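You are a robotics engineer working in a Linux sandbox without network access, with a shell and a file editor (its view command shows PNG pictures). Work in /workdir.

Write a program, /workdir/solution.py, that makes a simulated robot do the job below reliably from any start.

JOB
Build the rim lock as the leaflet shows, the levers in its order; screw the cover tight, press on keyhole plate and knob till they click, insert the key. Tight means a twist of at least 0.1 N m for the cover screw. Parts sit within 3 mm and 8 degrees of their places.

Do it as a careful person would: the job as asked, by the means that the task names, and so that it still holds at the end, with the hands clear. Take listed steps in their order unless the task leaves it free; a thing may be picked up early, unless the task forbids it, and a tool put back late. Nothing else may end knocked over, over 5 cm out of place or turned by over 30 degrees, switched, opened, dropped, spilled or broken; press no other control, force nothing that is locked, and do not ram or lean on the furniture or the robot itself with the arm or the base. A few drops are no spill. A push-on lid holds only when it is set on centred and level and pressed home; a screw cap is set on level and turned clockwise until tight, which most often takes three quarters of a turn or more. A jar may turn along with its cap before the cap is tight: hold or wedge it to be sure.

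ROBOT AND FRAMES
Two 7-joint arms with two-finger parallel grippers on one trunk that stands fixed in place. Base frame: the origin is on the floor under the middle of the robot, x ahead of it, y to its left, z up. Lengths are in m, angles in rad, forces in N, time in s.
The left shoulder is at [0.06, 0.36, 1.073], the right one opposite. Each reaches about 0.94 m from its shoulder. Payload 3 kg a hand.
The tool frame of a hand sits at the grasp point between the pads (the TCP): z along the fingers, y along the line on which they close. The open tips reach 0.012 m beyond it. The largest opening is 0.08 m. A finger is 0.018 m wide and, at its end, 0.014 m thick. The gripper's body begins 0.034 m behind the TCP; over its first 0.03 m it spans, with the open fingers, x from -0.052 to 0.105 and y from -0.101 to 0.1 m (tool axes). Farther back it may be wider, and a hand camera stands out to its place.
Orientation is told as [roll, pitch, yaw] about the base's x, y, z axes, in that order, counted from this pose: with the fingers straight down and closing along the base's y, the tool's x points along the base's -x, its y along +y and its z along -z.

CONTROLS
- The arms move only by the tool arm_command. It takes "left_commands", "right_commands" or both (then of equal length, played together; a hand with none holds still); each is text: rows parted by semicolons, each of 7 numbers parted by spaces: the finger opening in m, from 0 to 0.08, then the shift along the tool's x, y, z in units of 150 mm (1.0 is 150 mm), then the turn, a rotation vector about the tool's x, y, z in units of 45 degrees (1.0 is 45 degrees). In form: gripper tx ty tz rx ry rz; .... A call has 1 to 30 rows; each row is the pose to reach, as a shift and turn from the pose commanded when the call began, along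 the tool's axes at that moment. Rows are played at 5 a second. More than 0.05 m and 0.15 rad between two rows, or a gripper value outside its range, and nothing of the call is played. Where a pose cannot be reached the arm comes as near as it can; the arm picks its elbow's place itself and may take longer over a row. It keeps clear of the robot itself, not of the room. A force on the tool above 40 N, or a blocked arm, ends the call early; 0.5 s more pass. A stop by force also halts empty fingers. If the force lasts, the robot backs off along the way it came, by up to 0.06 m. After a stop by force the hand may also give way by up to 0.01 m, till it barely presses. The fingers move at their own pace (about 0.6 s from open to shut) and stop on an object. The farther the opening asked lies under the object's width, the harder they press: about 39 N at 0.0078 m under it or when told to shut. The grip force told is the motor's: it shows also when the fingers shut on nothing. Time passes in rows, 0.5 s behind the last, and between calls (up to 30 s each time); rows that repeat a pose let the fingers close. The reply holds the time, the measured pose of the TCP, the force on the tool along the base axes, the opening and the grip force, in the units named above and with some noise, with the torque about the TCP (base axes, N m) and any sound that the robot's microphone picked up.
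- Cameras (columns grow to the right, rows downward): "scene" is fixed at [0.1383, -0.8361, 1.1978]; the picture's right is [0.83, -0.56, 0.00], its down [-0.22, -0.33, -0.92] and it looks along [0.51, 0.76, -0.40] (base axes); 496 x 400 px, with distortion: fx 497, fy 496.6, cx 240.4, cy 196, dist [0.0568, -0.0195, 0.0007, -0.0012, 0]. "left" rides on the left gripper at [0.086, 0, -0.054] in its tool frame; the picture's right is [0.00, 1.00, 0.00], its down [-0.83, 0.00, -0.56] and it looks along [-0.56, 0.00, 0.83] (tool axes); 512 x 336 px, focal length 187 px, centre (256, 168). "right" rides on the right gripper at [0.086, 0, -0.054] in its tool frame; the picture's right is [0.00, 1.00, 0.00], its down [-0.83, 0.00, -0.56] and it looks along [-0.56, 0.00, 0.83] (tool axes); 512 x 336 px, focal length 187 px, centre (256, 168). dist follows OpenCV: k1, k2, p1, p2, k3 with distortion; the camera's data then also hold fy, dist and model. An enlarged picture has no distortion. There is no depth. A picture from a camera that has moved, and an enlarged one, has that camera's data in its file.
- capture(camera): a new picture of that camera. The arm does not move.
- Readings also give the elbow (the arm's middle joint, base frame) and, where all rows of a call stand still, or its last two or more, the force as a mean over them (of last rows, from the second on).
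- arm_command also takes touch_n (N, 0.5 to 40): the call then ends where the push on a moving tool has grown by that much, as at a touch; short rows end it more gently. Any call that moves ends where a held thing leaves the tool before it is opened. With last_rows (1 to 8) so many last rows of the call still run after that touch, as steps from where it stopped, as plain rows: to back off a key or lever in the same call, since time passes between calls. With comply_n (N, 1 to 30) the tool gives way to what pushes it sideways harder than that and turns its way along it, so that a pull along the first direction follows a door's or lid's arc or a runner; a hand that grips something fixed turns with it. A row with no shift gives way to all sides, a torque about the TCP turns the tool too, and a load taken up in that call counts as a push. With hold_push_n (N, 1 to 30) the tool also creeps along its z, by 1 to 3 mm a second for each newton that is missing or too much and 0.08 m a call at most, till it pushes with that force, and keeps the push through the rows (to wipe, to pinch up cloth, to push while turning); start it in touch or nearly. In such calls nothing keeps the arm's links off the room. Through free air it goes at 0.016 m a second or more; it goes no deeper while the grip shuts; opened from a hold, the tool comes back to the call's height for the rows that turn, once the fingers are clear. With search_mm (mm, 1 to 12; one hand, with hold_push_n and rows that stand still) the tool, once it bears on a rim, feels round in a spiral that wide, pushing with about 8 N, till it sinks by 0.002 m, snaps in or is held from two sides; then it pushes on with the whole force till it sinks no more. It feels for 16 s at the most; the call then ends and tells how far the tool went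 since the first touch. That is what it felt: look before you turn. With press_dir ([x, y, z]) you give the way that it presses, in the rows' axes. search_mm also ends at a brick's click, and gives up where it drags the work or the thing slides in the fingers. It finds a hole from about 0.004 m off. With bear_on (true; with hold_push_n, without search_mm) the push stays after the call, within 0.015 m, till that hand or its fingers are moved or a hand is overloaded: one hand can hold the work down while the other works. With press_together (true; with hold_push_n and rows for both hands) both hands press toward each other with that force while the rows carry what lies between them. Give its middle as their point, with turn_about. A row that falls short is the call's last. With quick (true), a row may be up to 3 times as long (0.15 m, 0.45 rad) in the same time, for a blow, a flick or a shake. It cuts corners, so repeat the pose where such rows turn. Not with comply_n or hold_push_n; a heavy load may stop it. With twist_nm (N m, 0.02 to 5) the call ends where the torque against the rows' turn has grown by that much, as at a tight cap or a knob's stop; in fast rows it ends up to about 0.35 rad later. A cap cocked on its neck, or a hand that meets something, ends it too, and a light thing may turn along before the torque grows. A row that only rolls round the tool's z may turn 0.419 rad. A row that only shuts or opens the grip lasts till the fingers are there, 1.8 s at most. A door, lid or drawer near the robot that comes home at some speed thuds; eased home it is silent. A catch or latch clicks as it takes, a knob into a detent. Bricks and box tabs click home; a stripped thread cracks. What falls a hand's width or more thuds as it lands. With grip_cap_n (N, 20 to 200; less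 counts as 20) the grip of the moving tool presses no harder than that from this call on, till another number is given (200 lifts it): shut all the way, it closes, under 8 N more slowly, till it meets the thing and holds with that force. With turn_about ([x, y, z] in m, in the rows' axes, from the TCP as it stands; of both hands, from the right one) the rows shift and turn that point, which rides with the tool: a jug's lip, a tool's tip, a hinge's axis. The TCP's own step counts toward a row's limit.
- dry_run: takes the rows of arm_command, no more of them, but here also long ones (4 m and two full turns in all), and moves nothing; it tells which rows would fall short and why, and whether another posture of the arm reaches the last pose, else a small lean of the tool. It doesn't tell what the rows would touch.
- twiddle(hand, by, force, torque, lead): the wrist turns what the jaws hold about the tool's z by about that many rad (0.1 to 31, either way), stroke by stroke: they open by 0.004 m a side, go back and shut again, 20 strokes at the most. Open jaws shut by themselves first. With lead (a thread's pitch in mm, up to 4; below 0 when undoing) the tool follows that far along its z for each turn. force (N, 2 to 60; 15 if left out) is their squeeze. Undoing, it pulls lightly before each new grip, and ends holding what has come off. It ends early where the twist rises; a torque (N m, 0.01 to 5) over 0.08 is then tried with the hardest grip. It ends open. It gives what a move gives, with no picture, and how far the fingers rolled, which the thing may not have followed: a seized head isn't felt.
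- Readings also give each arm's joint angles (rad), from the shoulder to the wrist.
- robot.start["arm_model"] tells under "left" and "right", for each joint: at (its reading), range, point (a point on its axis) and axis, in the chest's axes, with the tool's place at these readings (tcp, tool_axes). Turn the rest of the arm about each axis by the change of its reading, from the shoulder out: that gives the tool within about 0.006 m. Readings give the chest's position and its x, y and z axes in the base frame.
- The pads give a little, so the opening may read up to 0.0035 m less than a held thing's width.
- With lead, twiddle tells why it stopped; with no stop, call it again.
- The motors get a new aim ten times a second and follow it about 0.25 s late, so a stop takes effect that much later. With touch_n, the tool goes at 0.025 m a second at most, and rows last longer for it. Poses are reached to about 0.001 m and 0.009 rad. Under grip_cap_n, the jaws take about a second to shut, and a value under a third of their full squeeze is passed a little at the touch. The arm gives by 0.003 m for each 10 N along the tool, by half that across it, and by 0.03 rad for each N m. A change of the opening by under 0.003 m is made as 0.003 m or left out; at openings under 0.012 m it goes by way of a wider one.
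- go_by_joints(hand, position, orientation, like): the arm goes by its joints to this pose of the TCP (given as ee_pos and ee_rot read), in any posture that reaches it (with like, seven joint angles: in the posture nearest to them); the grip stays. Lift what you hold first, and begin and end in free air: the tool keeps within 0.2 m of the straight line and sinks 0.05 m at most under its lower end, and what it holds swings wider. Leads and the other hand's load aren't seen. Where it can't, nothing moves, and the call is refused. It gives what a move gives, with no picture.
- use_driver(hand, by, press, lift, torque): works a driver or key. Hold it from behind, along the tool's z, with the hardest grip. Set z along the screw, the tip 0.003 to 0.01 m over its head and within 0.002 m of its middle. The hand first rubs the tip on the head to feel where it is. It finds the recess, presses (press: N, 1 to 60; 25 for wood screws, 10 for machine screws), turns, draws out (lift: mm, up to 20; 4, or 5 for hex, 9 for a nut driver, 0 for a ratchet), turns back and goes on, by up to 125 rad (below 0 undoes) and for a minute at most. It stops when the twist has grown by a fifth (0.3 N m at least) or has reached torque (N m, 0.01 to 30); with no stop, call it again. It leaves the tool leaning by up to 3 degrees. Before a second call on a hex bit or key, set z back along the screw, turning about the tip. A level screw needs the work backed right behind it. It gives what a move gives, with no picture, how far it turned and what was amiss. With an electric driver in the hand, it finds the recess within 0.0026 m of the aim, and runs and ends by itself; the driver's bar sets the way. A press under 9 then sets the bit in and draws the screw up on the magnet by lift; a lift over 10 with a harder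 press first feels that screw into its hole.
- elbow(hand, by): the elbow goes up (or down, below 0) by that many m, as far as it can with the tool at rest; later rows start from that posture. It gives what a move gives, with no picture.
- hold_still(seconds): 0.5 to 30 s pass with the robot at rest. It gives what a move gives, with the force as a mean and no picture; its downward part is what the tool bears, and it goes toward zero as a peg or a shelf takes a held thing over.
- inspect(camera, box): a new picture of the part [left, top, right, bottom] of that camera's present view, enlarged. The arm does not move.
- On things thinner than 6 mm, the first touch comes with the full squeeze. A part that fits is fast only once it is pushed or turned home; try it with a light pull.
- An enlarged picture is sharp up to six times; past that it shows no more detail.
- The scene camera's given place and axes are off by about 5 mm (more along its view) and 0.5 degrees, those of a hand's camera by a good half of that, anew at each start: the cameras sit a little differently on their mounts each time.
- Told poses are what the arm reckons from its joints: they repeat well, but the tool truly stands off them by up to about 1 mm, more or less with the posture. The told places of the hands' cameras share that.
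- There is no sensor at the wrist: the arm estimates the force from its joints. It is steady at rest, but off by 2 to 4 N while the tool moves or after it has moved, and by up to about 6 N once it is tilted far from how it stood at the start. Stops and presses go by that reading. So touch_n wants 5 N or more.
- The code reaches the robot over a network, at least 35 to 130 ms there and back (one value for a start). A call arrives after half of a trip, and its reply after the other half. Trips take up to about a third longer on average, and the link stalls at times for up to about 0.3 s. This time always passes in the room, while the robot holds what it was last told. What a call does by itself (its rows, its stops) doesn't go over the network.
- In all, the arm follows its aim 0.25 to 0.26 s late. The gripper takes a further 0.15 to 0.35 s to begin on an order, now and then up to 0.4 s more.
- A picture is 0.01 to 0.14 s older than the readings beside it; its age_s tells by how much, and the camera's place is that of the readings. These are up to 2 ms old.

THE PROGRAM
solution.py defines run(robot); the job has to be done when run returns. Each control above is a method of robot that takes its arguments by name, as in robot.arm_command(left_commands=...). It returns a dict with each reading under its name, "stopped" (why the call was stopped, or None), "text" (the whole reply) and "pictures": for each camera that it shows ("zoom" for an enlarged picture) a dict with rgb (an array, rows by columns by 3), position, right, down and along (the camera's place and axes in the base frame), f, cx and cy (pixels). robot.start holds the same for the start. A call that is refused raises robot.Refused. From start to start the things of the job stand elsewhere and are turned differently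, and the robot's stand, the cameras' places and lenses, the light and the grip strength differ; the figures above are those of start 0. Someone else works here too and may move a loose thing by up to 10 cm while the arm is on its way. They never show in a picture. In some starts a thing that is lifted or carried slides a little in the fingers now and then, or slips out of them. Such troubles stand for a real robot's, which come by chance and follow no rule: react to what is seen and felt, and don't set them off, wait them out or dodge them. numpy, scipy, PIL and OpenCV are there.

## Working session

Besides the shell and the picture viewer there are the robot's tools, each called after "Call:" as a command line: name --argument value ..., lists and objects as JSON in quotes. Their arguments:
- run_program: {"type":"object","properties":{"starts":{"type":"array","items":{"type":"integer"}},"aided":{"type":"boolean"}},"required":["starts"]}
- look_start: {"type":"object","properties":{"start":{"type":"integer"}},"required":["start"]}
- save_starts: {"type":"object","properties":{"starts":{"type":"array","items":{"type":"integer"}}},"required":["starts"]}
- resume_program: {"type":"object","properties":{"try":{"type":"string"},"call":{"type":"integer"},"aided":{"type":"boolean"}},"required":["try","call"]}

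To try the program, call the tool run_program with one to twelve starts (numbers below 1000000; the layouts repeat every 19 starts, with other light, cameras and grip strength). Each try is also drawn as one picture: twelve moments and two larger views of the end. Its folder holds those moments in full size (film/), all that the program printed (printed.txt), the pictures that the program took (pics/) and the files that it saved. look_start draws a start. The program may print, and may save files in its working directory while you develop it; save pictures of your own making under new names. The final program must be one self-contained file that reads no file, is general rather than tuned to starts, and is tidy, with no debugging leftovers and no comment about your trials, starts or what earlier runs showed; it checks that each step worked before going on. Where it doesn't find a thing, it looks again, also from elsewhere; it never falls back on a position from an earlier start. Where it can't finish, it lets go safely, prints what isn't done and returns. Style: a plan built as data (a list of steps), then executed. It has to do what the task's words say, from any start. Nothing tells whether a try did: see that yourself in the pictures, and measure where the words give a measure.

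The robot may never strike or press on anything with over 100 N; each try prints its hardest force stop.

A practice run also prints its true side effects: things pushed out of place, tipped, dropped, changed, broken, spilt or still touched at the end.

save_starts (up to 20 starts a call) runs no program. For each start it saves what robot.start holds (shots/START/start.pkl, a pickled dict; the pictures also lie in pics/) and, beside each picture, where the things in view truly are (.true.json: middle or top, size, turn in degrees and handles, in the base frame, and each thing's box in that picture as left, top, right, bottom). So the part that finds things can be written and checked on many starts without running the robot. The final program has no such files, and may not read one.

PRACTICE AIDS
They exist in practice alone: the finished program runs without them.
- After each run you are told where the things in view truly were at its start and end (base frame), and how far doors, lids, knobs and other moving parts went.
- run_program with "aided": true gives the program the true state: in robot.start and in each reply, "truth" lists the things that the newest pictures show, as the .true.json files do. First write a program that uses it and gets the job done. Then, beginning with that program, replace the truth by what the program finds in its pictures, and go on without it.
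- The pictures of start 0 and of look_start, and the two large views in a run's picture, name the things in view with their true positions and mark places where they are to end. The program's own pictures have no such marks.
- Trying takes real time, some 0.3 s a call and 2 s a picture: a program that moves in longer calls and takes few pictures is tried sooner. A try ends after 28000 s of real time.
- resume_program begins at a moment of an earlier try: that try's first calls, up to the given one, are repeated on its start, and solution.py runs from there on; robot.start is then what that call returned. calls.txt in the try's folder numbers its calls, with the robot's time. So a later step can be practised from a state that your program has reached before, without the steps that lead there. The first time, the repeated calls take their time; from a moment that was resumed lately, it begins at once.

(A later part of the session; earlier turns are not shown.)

```bash
cd /workdir; cat src/g_locksmith.py
```

```text
from f_lookout import *

# ----------------------------------------------------------------------------
# The skills
# ----------------------------------------------------------------------------


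@dataclass
class Seat:
    """Where a part belongs in the case.

    It has to be lined up from `entry` mm above, and is home when it bears less than `slack` mm
    above. `mates` are points of fitted parts, as (name, point), that it follows. A part that
    would hide the case is held `aside` by that many mm for the cameras.
    """
    pose: np.ndarray
    entry: float
    slack: float = 3.0
    mates: tuple = ()
    aside: float = 0.0
    snaps: bool = False


class Locksmith:
    """The left hand brings the parts from its side and watches; the right one builds."""

    TRIES, CRUISE = 7, TABLE + 110
    COMFORT, MOST_SLIDE = 780.0, 44.0
    FAR_POINTS = {"rack": (-26, 44, 0), "case": (26, 54, 0)}
    NUDGES = np.vstack([np.zeros((2, 2)), arc(0, 0, 1.0, count=4)])
    PRESS, TORQUE, TIGHT = 32.0, 0.2, 0.13

    def __init__(self, robot):
        self.robot, self.bench = robot, Bench()
        self.left, self.right = Arm(robot, "left"), Arm(robot, "right")
        self.lookout = Lookout(self.bench, (self.left, self.right))
        self.seats, self.lever_order, self.clicked = {}, None, set()
        self.holder = self.held = self.grasp = None
        self.headroom = 9.0

    def attempt(self, step):
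        """Does a step, going at it afresh after each setback; tells whether it is done."""
        missing = None
        for count in range(self.TRIES):
            try:
                if missing:
                    self.find(missing, count)
                step.skill(self, *step.arguments)
                return True
            except (Setback, self.robot.Refused) as setback:
                print(f"{step.label}: {setback}")
                missing = getattr(setback, "missing", None)
        return False

    def stand_back(self):
        """Puts down what is held and takes both hands clear of the work."""
        for action in (self.put_back, lambda: self.park(self.left), lambda: self.park(self.right)):
            try:
                action()
            except (Setback, self.robot.Refused) as setback:
                print(f"while standing back: {setback}")

    # -- getting about

    def carry(self, arm, *targets, **options):
        """Moves an arm; a part that it holds goes along."""
        done = arm.move(*targets, **options)
        self.note_hold()
        return done

    def note_hold(self):
        """Notes where the held part is, or about where it has fallen."""
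        if not self.held:
            return
        name, arm, grasp = self.held, self.holder, self.grasp
        place = arm.pose @ inverse(grasp.tool)
        if arm.width > 1.5 and "left the tool" not in arm.text:
            self.bench.loose[name] = place
            return
        self.holder = self.held = None
        fall = Relief(self.bench.bodies(name), 0.5).clearance(apply(place, KINDS[name].shape.points))
        self.bench.loose[name] = next((end for end in (grasp.source, grasp.target) if apart(end, place) < 8),
                                      lifted(place, -fall))
        raise Setback(f"the {name} slipped out of the {arm.side} hand")

    def travel(self, arm, goal, opening=None):
        """Goes to the goal over all that is in the way, and feels its way down among the things.

        A part is carried no higher than needed. The fingers take the opening before they come down.
        """
        points = np.vstack([finger_points(arm.width)[::6], PALM_SKIN[::3]])
        start, height, without = arm.aim, max(arm.aim[2, 3], goal[2, 3]), []
        if arm is self.holder:
            points = np.vstack([points, apply(inverse(self.grasp.tool), KINDS[self.held].shape.points[::3])])
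            without = [self.held]
        elif apart(start, goal) > 40:
            height = max(height, self.CRUISE)
        relief = Relief(self.bench.bodies(*without), 8.0)
        ends = [lifted(end, height - end[2, 3]) for end in (start, goal)]
        path = [ends[0], *arm.way(*ends, 6.0, 3.0)]
        rise = max(0.0, self.headroom - min(relief.clearance(apply(tool, points)) for tool in path))
        first, last = (arm.within_reach(lifted(end, rise)) for end in ends)
        over = lifted(goal, np.clip(self.CRUISE - goal[2, 3], 0, last[2, 3] - goal[2, 3]))
        free = self.carry(arm, first, first, last, last, over)
        if free and opening is not None:
            arm.set_opening(opening)
        if free and over[2, 3] > goal[2, 3] + 0.1:
            free = self.carry(arm, goal, step=5, touch_n=12)
        if not free:
            self.headroom = min(self.headroom + 15, 54)
            raise Setback(f"the {arm.side} arm was stopped on its way")

    def park(self, arm):
        goal = flat(620, 330 * arm.sign, 930) @ DOWN
        if np.abs(arm.aim - goal).max() > 3:
            self.travel(arm, goal)

    def give_way(self, arm, place, distance):
        if apart(arm.aim, place) < distance:
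            self.park(arm)

    def watch(self, place):
        """Puts the left camera where it sees this place from the side, under the right hand."""
        goal = flat(*place[:2, 3], 850, -50) @ shift(x=-240) @ turn("y", -20) @ DOWN
        if np.abs(self.left.aim - goal).max() > 15:
            self.travel(self.left, goal)
        self.left.set_opening(80)

    # -- finding things

    def take_stock(self):
        for arm in (self.left, self.right):
            arm.opening = 80.0
            arm.move(lifted(arm.aim, max(0, 1040 - arm.aim[2, 3])), flat(680, 235 * arm.sign, 1040) @ DOWN)
        for arm in (self.left, self.right):
            viewpoints = [flat(x, y * arm.sign, z, yaw * arm.sign) @ DOWN for x, y, z, yaw in
                          ((680, 235, 1040, 0), (700, 300, 1000, -35), (720, 200, 1060, 25), (620, 260, 960, 0))]
            if not any(arm.move(viewpoint) and arm.calibrate() for viewpoint in viewpoints):
                raise Setback(f"the {arm.side} camera does not show its fingers clearly")
            if not any(arm.move(viewpoint) and self.lookout.survey(arm) for viewpoint in viewpoints):
                raise Setback(f"not all parts were found on the {arm.side}")

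    def read_leaflet(self):
        arm = self.right
        self.left.move(flat(620, 330, 1000) @ DOWN)
        for x, y, z, pitch in ((720, -70, 1090, 30), (740, 0, 1060, 40), (740, -180, 1040, 40)):
            arm.move(flat(x, y, z) @ turn("y", -pitch) @ DOWN)
            self.lever_order = self.lookout.read_leaflet(arm)
            if self.lever_order:
                return
        raise Setback("the leaflet could not be read")

    def find(self, name, count):
        """Searches round a thing's last known place from two sides; the higher the count, the wider."""
        self.put_back()
        last = pose(apply(self.bench.pose(name), KINDS[name].shape.middle))
        x, y = last[:2, 3]
        arm, other = (self.left, self.right) if y > 60 else (self.right, self.left)
        self.park(other)
        reach = 100 + 20 * count + 0.7 * KINDS[name].shape.radius
        area = (max(x - reach, 540), min(x + reach, 990), y - reach, y + reach)
        heading = np.degrees(np.arctan2(*((x, y) - arm.shoulder[:2])[::-1])) + (15 if count % 2 else -15)
        pictures = []
        for swing in (30, -30) if count % 2 else (-30, 30):
            viewpoint = flat(x, y, TABLE + 70 + reach, heading + swing) @ shift(x=70 - reach) @ DOWN
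            self.travel(arm, arm.within_reach(viewpoint), 80)
            pictures.append(self.lookout.overview(arm, area))
        carrier = self.bench.carrier_of(name)
        if carrier:
            before = self.bench.pose(name)
            if self.lookout.spot(pictures, carrier, area) and apart(before, self.bench.pose(name)) > 5:
                return
        if not self.lookout.spot(pictures, name, area):
            raise Setback(f"the {name} was not found", name)

    # -- taking and leaving things

    def approach(self, arm, name, choose):
        """Comes over a thing and looks at it; gives the grasp chosen for where it lies now."""
        grasp = choose()
        for _ in range(3):
            if grasp is None:
                raise Setback(f"no way to take the {name}", name)
            over = lifted(grasp.source @ grasp.tool, 30)
            self.travel(arm, over, max(grasp.opening, 30))
            self.lookout.check(arm, name)
            grasp = choose()
            if grasp and np.abs(to_vector(inverse(over) @ grasp.source @ grasp.tool)[3:]).max() < 0.2:
                return grasp
        raise Setback(f"the {name} does not lie still")

    def take(self, arm, name, choose):
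        grasp = self.approach(arm, name, choose)
        tool = grasp.source @ grasp.tool
        arm.opening = grasp.opening
        arm.move(lifted(tool, 30), lifted(tool, 14))
        arm.lower(14 + grasp.grip.sink)
        if arm.pose[2, 3] > tool[2, 3] + 2:
            arm.move(lifted(tool, 30))
            raise Setback(f"the fingers met something on their way to the {name}", name)
        arm.set_opening(0)
        if abs(arm.width - grasp.grip.width) > 3.5:
            arm.set_opening(grasp.opening)
            arm.move(lifted(tool, 30))
            raise Setback(f"the fingers did not shut on the {name}", name)
        self.holder, self.held, self.grasp = arm, name, grasp
        grasp.tool = inverse(grasp.source) @ lifted(tool, arm.pose[2, 3] - tool[2, 3])

    def let_go(self, gap):
        """Takes the push off the held part, opens by the gap and rises."""
        arm = self.holder
        self.note_hold()
        self.holder = self.held = None
        if np.linalg.norm((arm.pose - arm.aim)[:3, 3]) > 1.5:
            arm.play([pose(arm.pose[:3, 3], arm.aim[:3, :3])])
        arm.set_opening(arm.width + gap)
        arm.move(lifted(arm.aim, 30), step=8)

    def lay_down(self, place, gap):
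        arm, name, tool = self.holder, self.held, place @ self.grasp.tool
        self.travel(arm, lifted(tool, 8))
        arm.lower(8.5)
        if arm.pose[2, 3] > tool[2, 3] + 6.5:
            self.carry(arm, lifted(arm.aim, 10))
            raise Setback(f"the {name} met something as it was laid down")
        self.let_go(gap)
        self.bench.loose[name] = place

    def put_back(self):
        if self.held:
            self.park(self.left if self.holder is self.right else self.right)
            self.lay_down(self.grasp.source, self.grasp.opening - self.grasp.grip.width)

    def slide(self, arm, name, distance):
        """Draws a thing toward the arm along the table."""
        self.take(arm, name, lambda: Planner(self.bench, name).slide(arm, distance))
        grasp = self.grasp
        arm.move(grasp.target @ inverse(grasp.source) @ arm.aim, step=4)
        self.bench.put(name, arm.pose @ inverse(grasp.tool))
        self.let_go(6)

    def draw_near(self, name):
        """Slides the rack or the case till its farthest place is in easy reach of the right hand."""
        distance = apart(self.bench.pose(name) @ pose(self.FAR_POINTS[name]), pose(self.right.shoulder))
        if distance > self.COMFORT + 8:
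            self.park(self.left)
            self.slide(self.right, name, min(distance - self.COMFORT, self.MOST_SLIDE))

    def fetch(self, name):
        """Gets a part into the right hand, by way of the left one where that is plainer."""
        def direct():
            return next(Planner(self.bench, name).grasps(self.right, self.bench.pose(name), self.target_of(name)), None)

        def by_left():
            return Planner(self.bench, name).hand_over(self.left, self.right, self.bench.pose(name), self.target_of(name))

        plainest = next(Planner(self.bench, name).grasps(self.right, None, self.target_of(name)), None)
        if plainest is None:
            self.draw_near("case")
            raise Setback(f"no way to put the {name} in its place", "case")
        grasp = direct()
        if grasp is None and self.bench.carrier_of(name) == "rack":
            self.draw_near("rack")
        elif grasp is None or grasp.lean() > plainest.lean() + 4 and by_left():
            self.park(self.right)
            if KINDS[name].handles and by_left() is None:
                self.slide(self.left, name, 70)
            self.take(self.left, name, by_left)
            self.lay_down(self.grasp.target, 8)
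        self.give_way(self.left, self.bench.pose(name), 300)
        self.take(self.right, name, direct)

    # -- building

    def target_of(self, name):
        """A part's seat in the base frame, moved as far as its mates sit off their own seats."""
        seat, change = self.seats[name], np.eye(4)
        if seat.mates:
            planned = np.array([apply(self.seats[mate].pose, point) for mate, point in seat.mates])
            actual = np.array([apply(self.bench.built[mate], point) for mate, point in seat.mates])
            a, b = ((points - points.mean(0)) @ (1, 1j, 0) for points in (planned, actual))
            angle = wrap(np.degrees(np.angle(np.vdot(a, b))), 90)
            change = shift(*actual.mean(0)[:2]) @ turn("z", angle) @ shift(*-planned.mean(0)[:2])
        return self.bench.pose("case") @ change @ seat.pose

    def aim_for(self, name):
        """The tool's pose with the held part in its seat."""
        return KINDS[name].nearest(self.target_of(name), self.grasp.target) @ self.grasp.tool

    def hover_for(self, name):
        seat, home = self.seats[name], self.aim_for(name)
        return pose(-seat.aside * upright(home)[:3, 0]) @ lifted(home, seat.entry + 4)

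    def note_built(self, name, place):
        """Notes a part's measured place in the case, level and at its seat's height."""
        place = inverse(self.bench.pose("case")) @ place @ shift(z=KINDS[name].height())
        self.bench.loose.pop(name, None)
        self.bench.built[name] = flat(*place[:2, 3], self.seats[name].pose[2, 3], yaw_of(place))

    def line_up(self, name):
        """Brings the held part over its seat, by what both cameras see of it and of the lock."""
        arm, corners = self.right, KINDS[name].shape.corners
        for _ in range(3):
            views = self.lookout.view_lock((arm, self.left), apply(self.bench.pose(name), corners))
            fit = self.lookout.in_hand(views, name, arm.pose, self.grasp)
            if fit.share < self.lookout.SEEN:
                self.put_back()
                raise Setback(f"the {name} was not in the hand as it was taken")
            self.grasp.tool = inverse(fit.pose) @ arm.pose
            self.note_hold()
            for mate in {mate for mate, _ in self.seats[name].mates}:
                seen = self.lookout.in_lock(views, mate, self.bench.pose(mate), 0.3)
                if seen.share > self.lookout.SEEN:
                    self.note_built(mate, seen.pose)
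            goal, points = self.hover_for(name), apply(fit.pose, corners)
            if np.linalg.norm(apply(goal @ inverse(arm.pose), points) - points, axis=1).max() < 4:
                return
            self.carry(arm, goal)

    def insert(self, name):
        """Lowers the held part into its seat; where it bears too early, looks and tries again."""
        arm, seat = self.right, self.seats[name]
        self.give_way(self.left, self.target_of(name), 210)
        self.travel(arm, self.hover_for(name))
        self.watch(self.target_of(name))
        for nudge in self.NUDGES:
            self.line_up(name)
            home = shift(*nudge) @ self.aim_for(name)
            if apart(arm.aim, home) > 8:
                self.carry(arm, lifted(home, seat.entry + 4), step=15)
            arm.settle(lifted(home, seat.entry + 1), 0.25)
            arm.lower(seat.entry + 3)
            self.note_hold()
            if arm.pose[2, 3] < home[2, 3] + seat.slack:
                return
            above = lifted(arm.aim, home[2, 3] + seat.entry + 4 - arm.aim[2, 3])
            self.carry(arm, above, above, self.hover_for(name), step=8)
            if not Planner(self.bench, name).has_room(arm, home, [arm.width], Planner.TIGHT):
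                break
        self.put_back()
        raise Setback(f"the {name} did not go into its place")

    def look_at(self, place, points):
        """Both hands' views of these points at a place in the lock."""
        arm = self.right
        if np.linalg.norm((arm.aim - place)[:3, 3]) > 125:
            self.give_way(self.left, place, 210)
            self.travel(arm, flat(*place[:2, 3], TABLE + 120) @ DOWN)
        self.watch(place)
        return self.lookout.view_lock((arm, self.left), points)

    def sits(self, name):
        """Measures a part that should be in its seat, and notes where it is."""
        kind, place = KINDS[name], self.bench.pose(name)
        self.bench.built[name] = self.seats[name].pose
        try:
            views = self.look_at(place, apply(place, kind.shape.corners))
        finally:
            del self.bench.built[name]
        seat = kind.nearest(self.bench.pose("case") @ self.seats[name].pose, place)
        fit = self.lookout.in_lock(views, name, seat, 1.0)
        if fit.share < self.lookout.SEEN:
            raise Setback(f"the {name} does not show in its place", name)
        middle = pose(kind.shape.middle)
        error = to_vector(inverse(kind.nearest(seat, fit.pose) @ middle) @ fit.pose @ middle)
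        self.bench.loose[name] = fit.pose
        return np.linalg.norm(error[:3]) < 2.7 and np.degrees(np.linalg.norm(error[3:])) < 7

    def seated_tool(self, name):
        """The tool's pose with the held part exactly in its seat, whatever its mates do."""
        seat = self.bench.pose("case") @ self.seats[name].pose
        return KINDS[name].nearest(seat, self.bench.pose(name)) @ self.grasp.tool

    def straighten(self, name):
        """Shifts a part that has clicked home to the middle of its play, without lifting it."""
        arm = self.right
        self.take(arm, name, lambda: next(Planner(self.bench, name).grasps(arm, self.bench.pose(name), None), None))
        arm.move(shift(*(self.seated_tool(name) - arm.pose)[:2, 3]) @ arm.aim, step=1)

    def fit(self, name, seat):
        """Puts a part into the case, unless it has fallen into its seat by itself."""
        self.seats[name], arm = seat, self.right
        if self.held and self.holder is not arm:
            self.put_back()
        if not self.held:
            if np.linalg.norm((self.bench.pose(name) - self.target_of(name))[:3, 3]) < 5 and self.sits(name):
                return self.note_built(name, self.bench.pose(name))
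            (self.straighten if name in self.clicked else self.fetch)(name)
        if name not in self.clicked:
            clicks = arm.clicks
            self.insert(name)
            if seat.snaps and arm.clicks == clicks:
                arm.press(self.seated_tool(name), self.PRESS)
            if seat.snaps and arm.clicks > clicks:
                self.clicked.add(name)
        self.let_go(Planner.RELEASE)
        if not self.sits(name):
            raise Setback(f"the {name} does not sit right")
        self.note_built(name, self.bench.pose(name))

    def fit_lever(self, level, seat):
        self.fit(self.lever_order[level], seat)

    def stand_over(self, name, tips):
        """The handiest upright pose of the right hand over a fitted part, its tips at this height in the case."""
        place = self.bench.pose("case") @ shift(*self.bench.built[name][:2, 3], tips + TIP_REACH)
        tools = [place @ turn("z", yaw) @ DOWN for yaw in range(0, 360, 15)]
        relief = Relief(self.bench.bodies(name), 1.5)
        roomy = [tool for tool in tools if relief.clearance(apply(tool, finger_points(19))) > 0.2]
        return min(roomy or tools, key=self.right.strain)

    def press_home(self, name):
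        """Presses on a part with shut fingers till it clicks, unless it has done so already."""
        if name in self.clicked:
            return
        arm, clicks = self.right, self.right.clicks
        top = self.bench.built[name][2, 3] + KINDS[name].height()
        self.travel(arm, self.stand_over(name, top + 30), 30)
        self.lookout.view_lock([arm], apply(self.bench.pose(name), KINDS[name].shape.corners))
        over = self.stand_over(name, top + 12)
        self.travel(arm, over, 0)
        arm.lower(14)
        arm.press(over, self.PRESS)
        arm.move(lifted(arm.aim, 30), step=8)
        if arm.clicks == clicks:
            raise Setback(f"the {name} did not click")
        self.clicked.add(name)

    def screw_gap(self, name):
        """How far a screw's head stands above the cover."""
        place, seat = self.bench.pose(name), self.bench.built[name]
        views = self.look_at(place, apply(place, SCREW.shape.corners))
        fit = self.lookout.in_lock(views, name, self.bench.pose("case") @ shift(*seat[:2, 3], 19.5), 0.9, 4.5)
        if fit.share < self.lookout.SEEN:
            self.bench.loose[name] = self.bench.pose("case") @ self.bench.built.pop(name)
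            raise Setback(f"the {name} does not show in its place", name)
        seat = self.bench.built[name] = shift(*seat[:2, 3], (inverse(self.bench.pose("case")) @ fit.pose)[2, 3])
        return seat[2, 3] + 11 - LID

    def tighten(self, name):
        """Turns a screw down with the fingers till its head is on the cover and it is tight."""
        arm = self.right
        if name not in self.bench.built:
            self.fit(name, self.seats[name])
        for _ in range(6):
            tool = self.stand_over(name, LID)
            self.travel(arm, lifted(tool, 14), 19)
            arm.lower(17, 5)
            if arm.pose[2, 3] > tool[2, 3] + 2.5:
                arm.move(lifted(tool, 30), step=8)
                self.screw_gap(name)
                continue
            arm.move(lifted(arm.pose, 0.6))
            twist = arm.twiddle(4.9, self.TORQUE)
            arm.move(lifted(arm.aim, 30), step=8)
            if self.screw_gap(name) < 0.35 and twist >= self.TIGHT:
                return
        raise Setback(f"the {name} did not get tight")
```

```bash
cd /workdir; cat src/d_arm.py src/e_bench.py src/h_plan.py
```

```text
from b_models import *
from c_vision import *

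# ----------------------------------------------------------------------------
# One arm with its gripper and camera
# ----------------------------------------------------------------------------


class Arm:
    """`aim` is the commanded pose and `pose` the one read back; both are the TCP's."""

    LONGEST = 714.0
    WRIST = (-105.0, 200.0)
    VIEW = np.array([512, 336])
    FOCAL = 186.7

    def __init__(self, robot, side):
        self.robot, self.side = robot, side
        self.sign = 1 if side == "left" else -1
        self.shoulder = np.array([60.0, 360.0 * self.sign, 1073.0])
        self.correction, self.offset, self.clicks = np.eye(4), np.zeros(3), 0
        self.read(robot.start)
        self.aim, self.opening = self.pose, min(self.width, 80.0)

    def read(self, reply):
        angles = Rotation.from_euler("xyz", reply[f"{self.side}_ee_rot"])
        position = 1000 * np.array(reply[f"{self.side}_ee_pos"]) + self.offset
        self.pose = pose(position, angles.as_matrix()) @ DOWN
        self.width = 1000 * reply[f"{self.side}_gripper_width"]
        self.push = reply[f"{self.side}_wrist_force"][2]
        self.text = reply.get("text", "")
        self.clicks += any(line.startswith("heard") and ("snap" in line or "click" in line)
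                           for line in self.text.splitlines())
        return reply

    # -- reach

    def stretch(self, tool):
        """How far the wrist would be from the shoulder."""
        back = self.shoulder - tool[:3, 3]
        along = -back @ tool[:3, 2]
        return np.hypot(np.sqrt(max(back @ back - along ** 2, 0)) - 88, along - 207)

    def roll(self, tool):
        """The hand's yaw from the arm's direction, counted within the wrist's range."""
        ahead = tool[:3, 3] - self.shoulder
        yaw = yaw_of(upright(tool) @ DOWN) - np.degrees(np.arctan2(ahead[1], ahead[0]))
        middle = np.mean(self.WRIST)
        return wrap(-self.sign * yaw - middle) + middle

    def strain(self, tool):
        """How far the wrist would be turned from its handiest angle."""
        return abs(self.roll(tool) - 30)

    def reaches(self, tool):
        return self.stretch(tool) < self.LONGEST and self.WRIST[0] < self.roll(tool) < self.WRIST[1]

    # -- moving

    def way(self, start, end, step, angle=7.0):
        """Poses along a straight line; the hand turns the way that its wrist allows."""
        swing = wrap(yaw_of(upright(end)) - yaw_of(upright(start)))
        swing += 360 * round((-self.sign * (self.roll(end) - self.roll(start)) - swing) / 360)
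        lean = to_vector(inverse(turn("z", swing) @ start) @ end)[3:]
        travel = end[:3, 3] - start[:3, 3]
        turning = abs(swing) + np.degrees(np.linalg.norm(lean))
        count = int(max(np.linalg.norm(travel) / step, turning / angle)) + 1
        poses = [pose(start[:3, 3] + share * travel,
                      (turn("z", share * swing) @ start @ from_vector(np.r_[0, 0, 0, share * lean]))[:3, :3])
                 for share in np.arange(1, count + 1) / count]
        return [self.within_reach(between) for between in poses[:-1]] + [end]

    def within_reach(self, tool):
        inward = unit((self.shoulder - tool[:3, 3]) * (1, 1, 0))
        return pose(inward * max(self.stretch(tool) - self.LONGEST - 2, 0)) @ tool

    def play(self, poses, **options):
        """Plays the poses as rows; tells whether all of them were reached."""
        for first in range(0, len(poses), 20):
            batch = poses[first:first + 20]
            rows = (to_vector(inverse(self.aim) @ target) / np.repeat([150, np.pi / 4], 3) for target in batch)
            text = ";".join(" ".join(f"{value:.5f}" for value in (self.opening / 1000, *row)) for row in rows)
            reply = self.read(self.robot.arm_command(**{f"{self.side}_commands": text}, **options))
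            self.aim = batch[-1]
            if reply["stopped"] or "out of reach" in self.text:
                self.aim = self.pose
                return False
        return True

    def move(self, *targets, step=40.0, **options):
        poses, start = [], self.aim
        for target in targets:
            poses += self.way(start, target, step)
            start = target
        return self.play(poses + [start], **options)

    def settle(self, target, within, tries=6):
        """Comes to the target from aside till it is met, since the joints ignore very small steps."""
        command = target
        for _ in range(tries):
            self.play([shift(2, 2, 4) @ command @ from_vector(np.r_[0, 0, 0, 0.008, 0.008, 0.015]), command, command])
            miss = (target - self.pose)[:3, 3]
            if np.hypot(*miss[:2]) < within:
                break
            command = pose(0.5 * miss) @ command

    def lower(self, depth, force=7.0):
        """Goes straight down by this depth, or till the push has grown by the force."""
        depths = np.linspace(0, depth, int(depth / 1.8) + 2)[1:]
        self.play([lifted(self.aim, -down) for down in (*depths, depth)], touch_n=force)

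    def press(self, over, force):
        """Pushes down till a click or this force, then lets up; keeps the TCP over the given pose."""
        start, clicks, idle = self.aim, self.clicks, self.push
        for _ in range(16):
            command = shift(*(over - self.pose)[:2, 3], -1.3) @ self.aim
            if not self.play([command, command]) or self.clicks > clicks or self.push - idle > force:
                break
        eased = pose((*over[:2, 3], self.pose[2, 3]), start[:3, :3])
        self.play([eased, eased])

    def twiddle(self, turns, torque):
        """Turns what stands between the fingers clockwise; tells the twist (N m) that stopped them, or 0."""
        reply = self.read(self.robot.twiddle(hand=self.side, by=2 * np.pi * turns, force=15, torque=torque, lead=0.05))
        self.aim, self.opening = self.pose, self.width
        stop = reply["stopped"] or ""
        reached = re.search(r"about ([\d.]+) N m", stop)
        return float(reached[1]) if reached else torque * ("torque asked for" in stop)

    def set_opening(self, width):
        width = float(np.clip(width, 0, 80))
        if width != self.opening:
            self.opening = width
            self.play([self.aim])

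    # -- looking

    def camera(self):
        return self.pose @ MOUNT @ self.correction

    def window(self, points):
        """The part of the camera's view (left, top, right, bottom) that holds these points."""
        local = apply(inverse(self.camera()), points)
        pixels = self.VIEW / 2 + self.FOCAL * local[:, :2] / np.maximum(local[:, 2:], 10)
        return np.r_[np.clip(pixels.min(0), 0, self.VIEW), np.clip(pixels.max(0), 0, self.VIEW)]

    def enlarged(self, window):
        share = np.clip(((window[2:] - window[:2]) / self.VIEW).max(), 1 / 6, 1)
        size = np.ceil(share * self.VIEW)
        corner = np.clip(np.round((window[:2] + window[2:] - size) / 2), 0, self.VIEW - size)
        reply = self.robot.inspect(camera=self.side, box=[int(v) for v in (*corner, *(corner + size))])
        return reply["pictures"]["zoom"]

    def picture(self, data):
        """The picture; the arm's poses are shifted to agree with its camera's told place."""
        picture = Picture(data, self.correction)
        picture.tool = picture.told @ inverse(MOUNT)
        change = picture.tool[:3, 3] - self.pose[:3, 3]
        self.offset, self.aim, self.pose = self.offset + change, pose(change) @ self.aim, picture.tool
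        picture.blockers = fingers_at(picture.tool, self.width)
        return picture

    def look(self, points, margin=4.0):
        """One enlarged picture that holds these points."""
        around = np.vstack([points + margin * np.array(way) for way in np.vstack([np.eye(3), -np.eye(3)])])
        return self.picture(self.enlarged(self.window(around)))

    def panorama(self, points, zoom):
        """One picture of these points, put together from enlarged ones."""
        window = self.window(points)
        corner, size = np.floor(window[:2]), np.ceil(window[2:] - window[:2])
        data = self.robot.capture(camera=self.side)["pictures"][self.side]
        whole = dict(data, f=zoom * data["f"], cx=zoom * (data["cx"] - corner[0]),
                     cy=zoom * (data["cy"] - corner[1]))
        extent = tuple(int(v) for v in zoom * size)
        blurred = resampled(data, whole, extent)[0]
        rgb, tile = blurred.copy(), self.VIEW / zoom
        counts = np.ceil((size - 4) / (tile - 4)).astype(int)
        for x in np.linspace(0, max(size[0] - tile[0], 0), counts[0]):
            for y in np.linspace(0, max(size[1] - tile[1], 0), counts[1]):
                start = corner + (x, y)
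                piece, covered = resampled(self.enlarged(np.r_[start, start + tile]), whole, extent)
                gain = np.median((blurred[covered] + 1) / (piece[covered] + 1), axis=0)
                rgb[covered] = gain * piece[covered]
        return self.picture(dict(whole, rgb=np.clip(rgb, 0, 255).astype(np.uint8)))

    def calibrate(self):
        """Finds how the camera sits on its mount from its view of the open fingers."""
        self.correction, pictures = np.eye(4), []
        for _, place in fingers_at(self.pose, self.width):
            picture = self.look(apply(place, FINGER.corners[FINGER.corners[:, 2] > -10]), margin=7)
            finger = inverse(self.pose) @ place
            picture.camera, picture.blockers = MOUNT, []
            pictures.append((picture, finger))
        pair = Shape.joined([(FINGER, finger) for _, finger in pictures])
        pictures = [picture for picture, _ in pictures]
        guesses = best_guesses(pictures, pair, [np.eye(4)], grid((9, 1), (9, 1), (9, 1)), 0.7)
        fit = best_fit(pictures, pair, guesses, [5, 5, 5, 0.4, 0.4, 0.4])
        self.correction = inverse(MOUNT) @ inverse(fit.pose) @ MOUNT
        return fit.share > 0.7
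from d_arm import *

# ----------------------------------------------------------------------------
# What is known of the things on the bench, and which grasps that leaves
# ----------------------------------------------------------------------------


class Setback(Exception):
    """Something did not go as planned; the step starts again, after a search for what is `missing`."""

    def __init__(self, reason, missing=None):
        super().__init__(reason)
        self.missing = missing


class Relief:
    """A height map of the table and the bodies on it, each widened by the margin."""

    CORNER, EXTENT, STEP = np.array([450.0, -750.0]), np.array([750.0, 1500.0]), 0.05

    def __init__(self, bodies, margin):
        self.cell = max(0.2, margin / 4)
        self.heights = np.zeros((self.EXTENT / self.cell).astype(int), np.uint16)
        solids = [apply(place, solid) for shape, place in bodies for solid in shape.volumes]
        for solid in sorted(solids, key=lambda corners: corners[:, 2].max()):
            outline = cv2.convexHull(np.ascontiguousarray(self.cells(solid)[:, ::-1]))
            top = int(max(solid[:, 2].max() - TABLE, 0) / self.STEP)
            cv2.fillConvexPoly(self.heights, outline, top)
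            cv2.polylines(self.heights, [outline], True, top, 1 + int(2 * margin / self.cell))

    def cells(self, points):
        return np.rint((points[..., :2] - self.CORNER) / self.cell).astype(np.int32)

    def clearance(self, points):
        """How far the points could sink before one of them touches."""
        cells = np.clip(self.cells(points), 0, np.array(self.heights.shape) - 1)
        return (points[..., 2] - TABLE - self.STEP * self.heights[cells[..., 0], cells[..., 1]]).min(-1)


@dataclass
class Grasp:
    """`tool` is the tool's pose in the part's frame; the part goes from `source` to `target`."""
    grip: Grip
    tool: np.ndarray
    source: np.ndarray
    target: np.ndarray
    opening: float

    def lean(self):
        return tilt_of(self.tool @ DOWN)


class Bench:
    """`loose` holds poses in the base frame, `built` the poses of fitted parts in the case."""

    def __init__(self):
        self.loose, self.built = {}, {}

    def pose(self, name):
        return self.loose["case"] @ self.built[name] if name in self.built else self.loose[name]

    def kind(self, name):
        return CLOSED_CASE if name == "case" and "cover" in self.built else KINDS[name]

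    def carrier_of(self, name):
        """The rack, the tray or the case, if this thing rests on one of them."""
        if name in self.built:
            return "case"
        middle = apply(self.loose[name], KINDS[name].shape.middle)
        for carrier in ("rack", "tray"):
            if carrier in self.loose and 5 < self.loose[name][2, 3] - TABLE < 18:
                below = apply(inverse(self.loose[carrier]), [middle]) * (1, 1, 0) + (0, 0, 1)
                if KINDS[carrier].shape.contains(below)[0]:
                    return carrier
        return None

    def load_of(self, name):
        """The things that ride on this one."""
        return [part for part in (*self.loose, *self.built) if self.carrier_of(part) == name]

    def put(self, name, place):
        """Notes a thing's new pose; what rides on it goes along."""
        for part in set(self.load_of(name)) & set(self.loose):
            self.loose[part] = place @ inverse(self.loose[name]) @ self.loose[part]
        self.loose[name] = place

    def bodies(self, *without):
        return [(KINDS[name].shape, self.pose(name))
                for name in (*self.loose, *self.built) if name not in without]


class Planner:
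    """Finds grasps of one part that the arms reach and the other things leave room for."""

    FRONT = 575.0
    RELEASE = 2.4
    ROOMY, TIGHT = 1.5, 0.0
    LEAST = {ROOMY: 0.2, TIGHT: -0.6}

    def __init__(self, bench, name):
        self.bench, self.name = bench, name
        self.kind, others = KINDS[name], bench.bodies(name)
        self.reliefs = {margin: Relief(others, margin) for margin in (self.ROOMY, self.TIGHT, 3.0)}

    def has_room(self, arm, tool, openings, margin):
        """Whether the hand can come straight down to this pose."""
        return (arm.reaches(tool) and arm.reaches(lifted(tool, 60))
                and all(self.reliefs[margin].clearance(apply(tool, finger_points(opening))) > self.LEAST[margin]
                        for opening in openings)
                and self.reliefs[3.0].clearance(apply(tool, PALM_SKIN)) > 2.5)

    def easiest(self, arm, place, tool, openings, margin):
        """Among the part's alike poses, the handiest that leaves the hand room."""
        places = sorted(self.kind.alike(place), key=lambda alike: arm.strain(alike @ tool))
        return next((alike for alike in places if self.has_room(arm, alike @ tool, openings, margin)), None)

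    def holds(self, arm, place, grips):
        """The ways to hold the part as (grip, tool pose, margin), the plainest first."""
        ranked = []
        for rank, grip in enumerate(grips):
            for flip, lean in product((0, 180), grip.leans()):
                tool = grip.tool(flip, lean)
                strain = min(arm.strain(alike @ tool) for alike in self.kind.alike(place)[::3])
                cost = 8 * rank / max(len(grips) - 1, 1) + max(lean, -2.5 * lean) + strain / 15
                ranked += [(cost, grip, tool, self.ROOMY), (cost + 10, grip, tool, self.TIGHT)]
        return [row[1:] for row in sorted(ranked, key=lambda row: row[0])]

    def grasps(self, arm, source, target, grips=None):
        """The grasps with which this arm can take the part from source to target; None is anywhere."""
        for grip, tool, margin in self.holds(arm, source if target is None else target, grips or self.kind.grips):
            end = None
            if target is not None:
                end = self.easiest(arm, target, tool, [grip.width, grip.width + self.RELEASE], margin)
                if end is None:
                    continue
            if source is None:
                yield Grasp(grip, tool, None, end, grip.width + 12)
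                continue
            for gap in (12, 7, 4) if margin else (7, 4, self.RELEASE):
                start = self.easiest(arm, source, tool, [grip.width, grip.width + gap], margin)
                if start is not None:
                    yield Grasp(grip, tool, start, end, grip.width + gap)
                    break

    def free_places(self):
        """Poses on the bare table between the arms, those with most room round them first."""
        relief, shape = self.reliefs[3.0], self.kind.shape
        room = relief.cell * cv2.distanceTransform((relief.heights == 0).astype(np.uint8), cv2.DIST_L2, 3)
        outline, shifts = shape.points[::1 + len(shape.points) // 80], grid((90, 10), (120, 10))
        ranked = []
        for yaw in range(-180, 180, 15) if self.kind.period else [0]:
            place = flat(680, 20, TABLE, yaw) @ shift(*-shape.middle[:2])
            points = apply(place, outline) + shifts[:, None]
            cells = relief.cells(points)
            gaps = np.minimum(room[cells[..., 0], cells[..., 1]], points[..., 0] - self.FRONT).min(1)
            ranked += [(min(gap, 30) - 0.03 * np.linalg.norm(move) - 0.03 * abs(wrap(yaw + 90)), move, place)
                       for gap, move in zip(gaps, shifts) if gap > 3]
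        return (pose(move) @ place for _, move, place in sorted(ranked, key=lambda row: -row[0]))

    def hand_over(self, giver, taker, source, target):
        """A grasp with which one arm lays the part where the other can take it to the target."""
        taking = list(islice(self.grasps(taker, None, target), 2))
        for grasp in islice(self.grasps(giver, source, None), 6):
            for place in islice(self.free_places(), 1500):
                grasp.target = self.easiest(giver, place, grasp.tool, [grasp.grip.width + 12], self.ROOMY)
                if grasp.target is not None and any(
                        self.easiest(taker, place, other.tool, [other.opening], self.ROOMY) is not None
                        for other in taking):
                    return grasp
        return None

    def slide(self, arm, distance):
        """A grasp that slides the thing toward the arm, by as much of the distance as there is room for."""
        source = self.bench.pose(self.name)
        relief = Relief(self.bench.bodies(self.name, *self.bench.load_of(self.name)), 4.0)
        toward = pose(unit((arm.shoulder - apply(source, self.kind.shape.middle)) * (1, 1, 0)))
        moves = sorted(product(np.arange(distance, 0, -4.0), (0, 12, -12, 25, -25, 45, -45)),
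                       key=lambda move: -move[0] * np.cos(np.radians(move[1])))
        grasps = list(islice(self.grasps(arm, source, None, self.kind.handles), 12))
        for (length, angle), grasp in product(moves, grasps):
            points = apply(source, np.vstack([self.kind.shape.points + (0, 0, 1.5),
                                              apply(grasp.tool, finger_points(grasp.opening)[::4])]))
            move = length * (turn("z", angle) @ toward)[:3, 3]
            if all(relief.clearance(points + share * move) > 0 for share in (1, 0.75, 0.5, 0.25)):
                grasp.target = pose(move) @ source
                return grasp
        return None
from g_locksmith import *

# ----------------------------------------------------------------------------
# The plan
# ----------------------------------------------------------------------------


class Step:
    def __init__(self, label, skill, *arguments):
        self.label, self.skill, self.arguments = label, skill, arguments


def fitting(name, *seat, **options):
    return Step(f"fit the {name}", Locksmith.fit, name, Seat(*seat, **options))


def on(name, *points):
    return tuple((name, point) for point in points)


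PLAN = [
    Step("find the parts", Locksmith.take_stock),
    Step("read the leaflet", Locksmith.read_leaflet),
    Step("draw the rack into reach", Locksmith.draw_near, "rack"),
    Step("draw the case into reach", Locksmith.draw_near, "case"),
    fitting("follower", flat(*HUB, FLOOR), 13),
    fitting("latch", flat(0.2, 22, FLOOR), 22),
    fitting("snib", flat(26, 54.5, FLOOR), 22),
    fitting("spring", flat(-28, 22, FLOOR), 10, slack=2.0),
    fitting("bolt", flat(0.2, -14, FLOOR), 28),
    fitting("link", flat(-28.9, 22, 11), 10, mates=on("follower", (0, -16, 17)) + on("latch", (-8, 0, 17))),
    *(Step(f"fit lever {level + 1}", Locksmith.fit_lever, level, Seat(flat(*PIVOT, 6 + 3 * level), 25 - 3 * level))
      for level in range(len(LEVERS))),
    fitting("cover", flat(0, 0, RIM), 7, slack=2.4, aside=45),
    fitting("first screw", flat(*SCREW_POSTS[0], 22.5), 5, slack=2.5),
    Step("tighten the first screw", Locksmith.tighten, "first screw"),
    fitting("second screw", flat(*SCREW_POSTS[1], 22.5), 5, slack=2.5),
    Step("tighten the second screw", Locksmith.tighten, "second screw"),
    fitting("spindle", flat(*HUB, FLOOR), 25, slack=5, mates=on("follower", (-4, 0, 0), (4, 0, 0))),
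    fitting("keyhole plate", flat(*KEYWAY, LID), 4.5, slack=2.4, snaps=True,
            mates=on("cover", (1, -38, 0), (19, -38, 0))),
    Step("press the keyhole plate till it clicks", Locksmith.press_home, "keyhole plate"),
    fitting("rose", flat(*HUB, LID), 27, mates=on("spindle", (0, 0, 50))),
    fitting("key", flat(*KEYWAY, 0), 34, slack=5, mates=on("keyhole plate", (0, 0, 6))),
    fitting("knob", flat(*HUB, 36), 18, slack=6, snaps=True, mates=on("spindle", (-4, 0, 50), (4, 0, 50))),
    Step("press the knob till it clicks", Locksmith.press_home, "knob"),
]


def run(robot):
    locksmith, steps = Locksmith(robot), list(PLAN)
    while steps and locksmith.attempt(steps[0]):
        steps.pop(0)
    locksmith.stand_back()
    print("Not done: " + "; ".join(step.label for step in steps) if steps else "The rim lock is built.")
```

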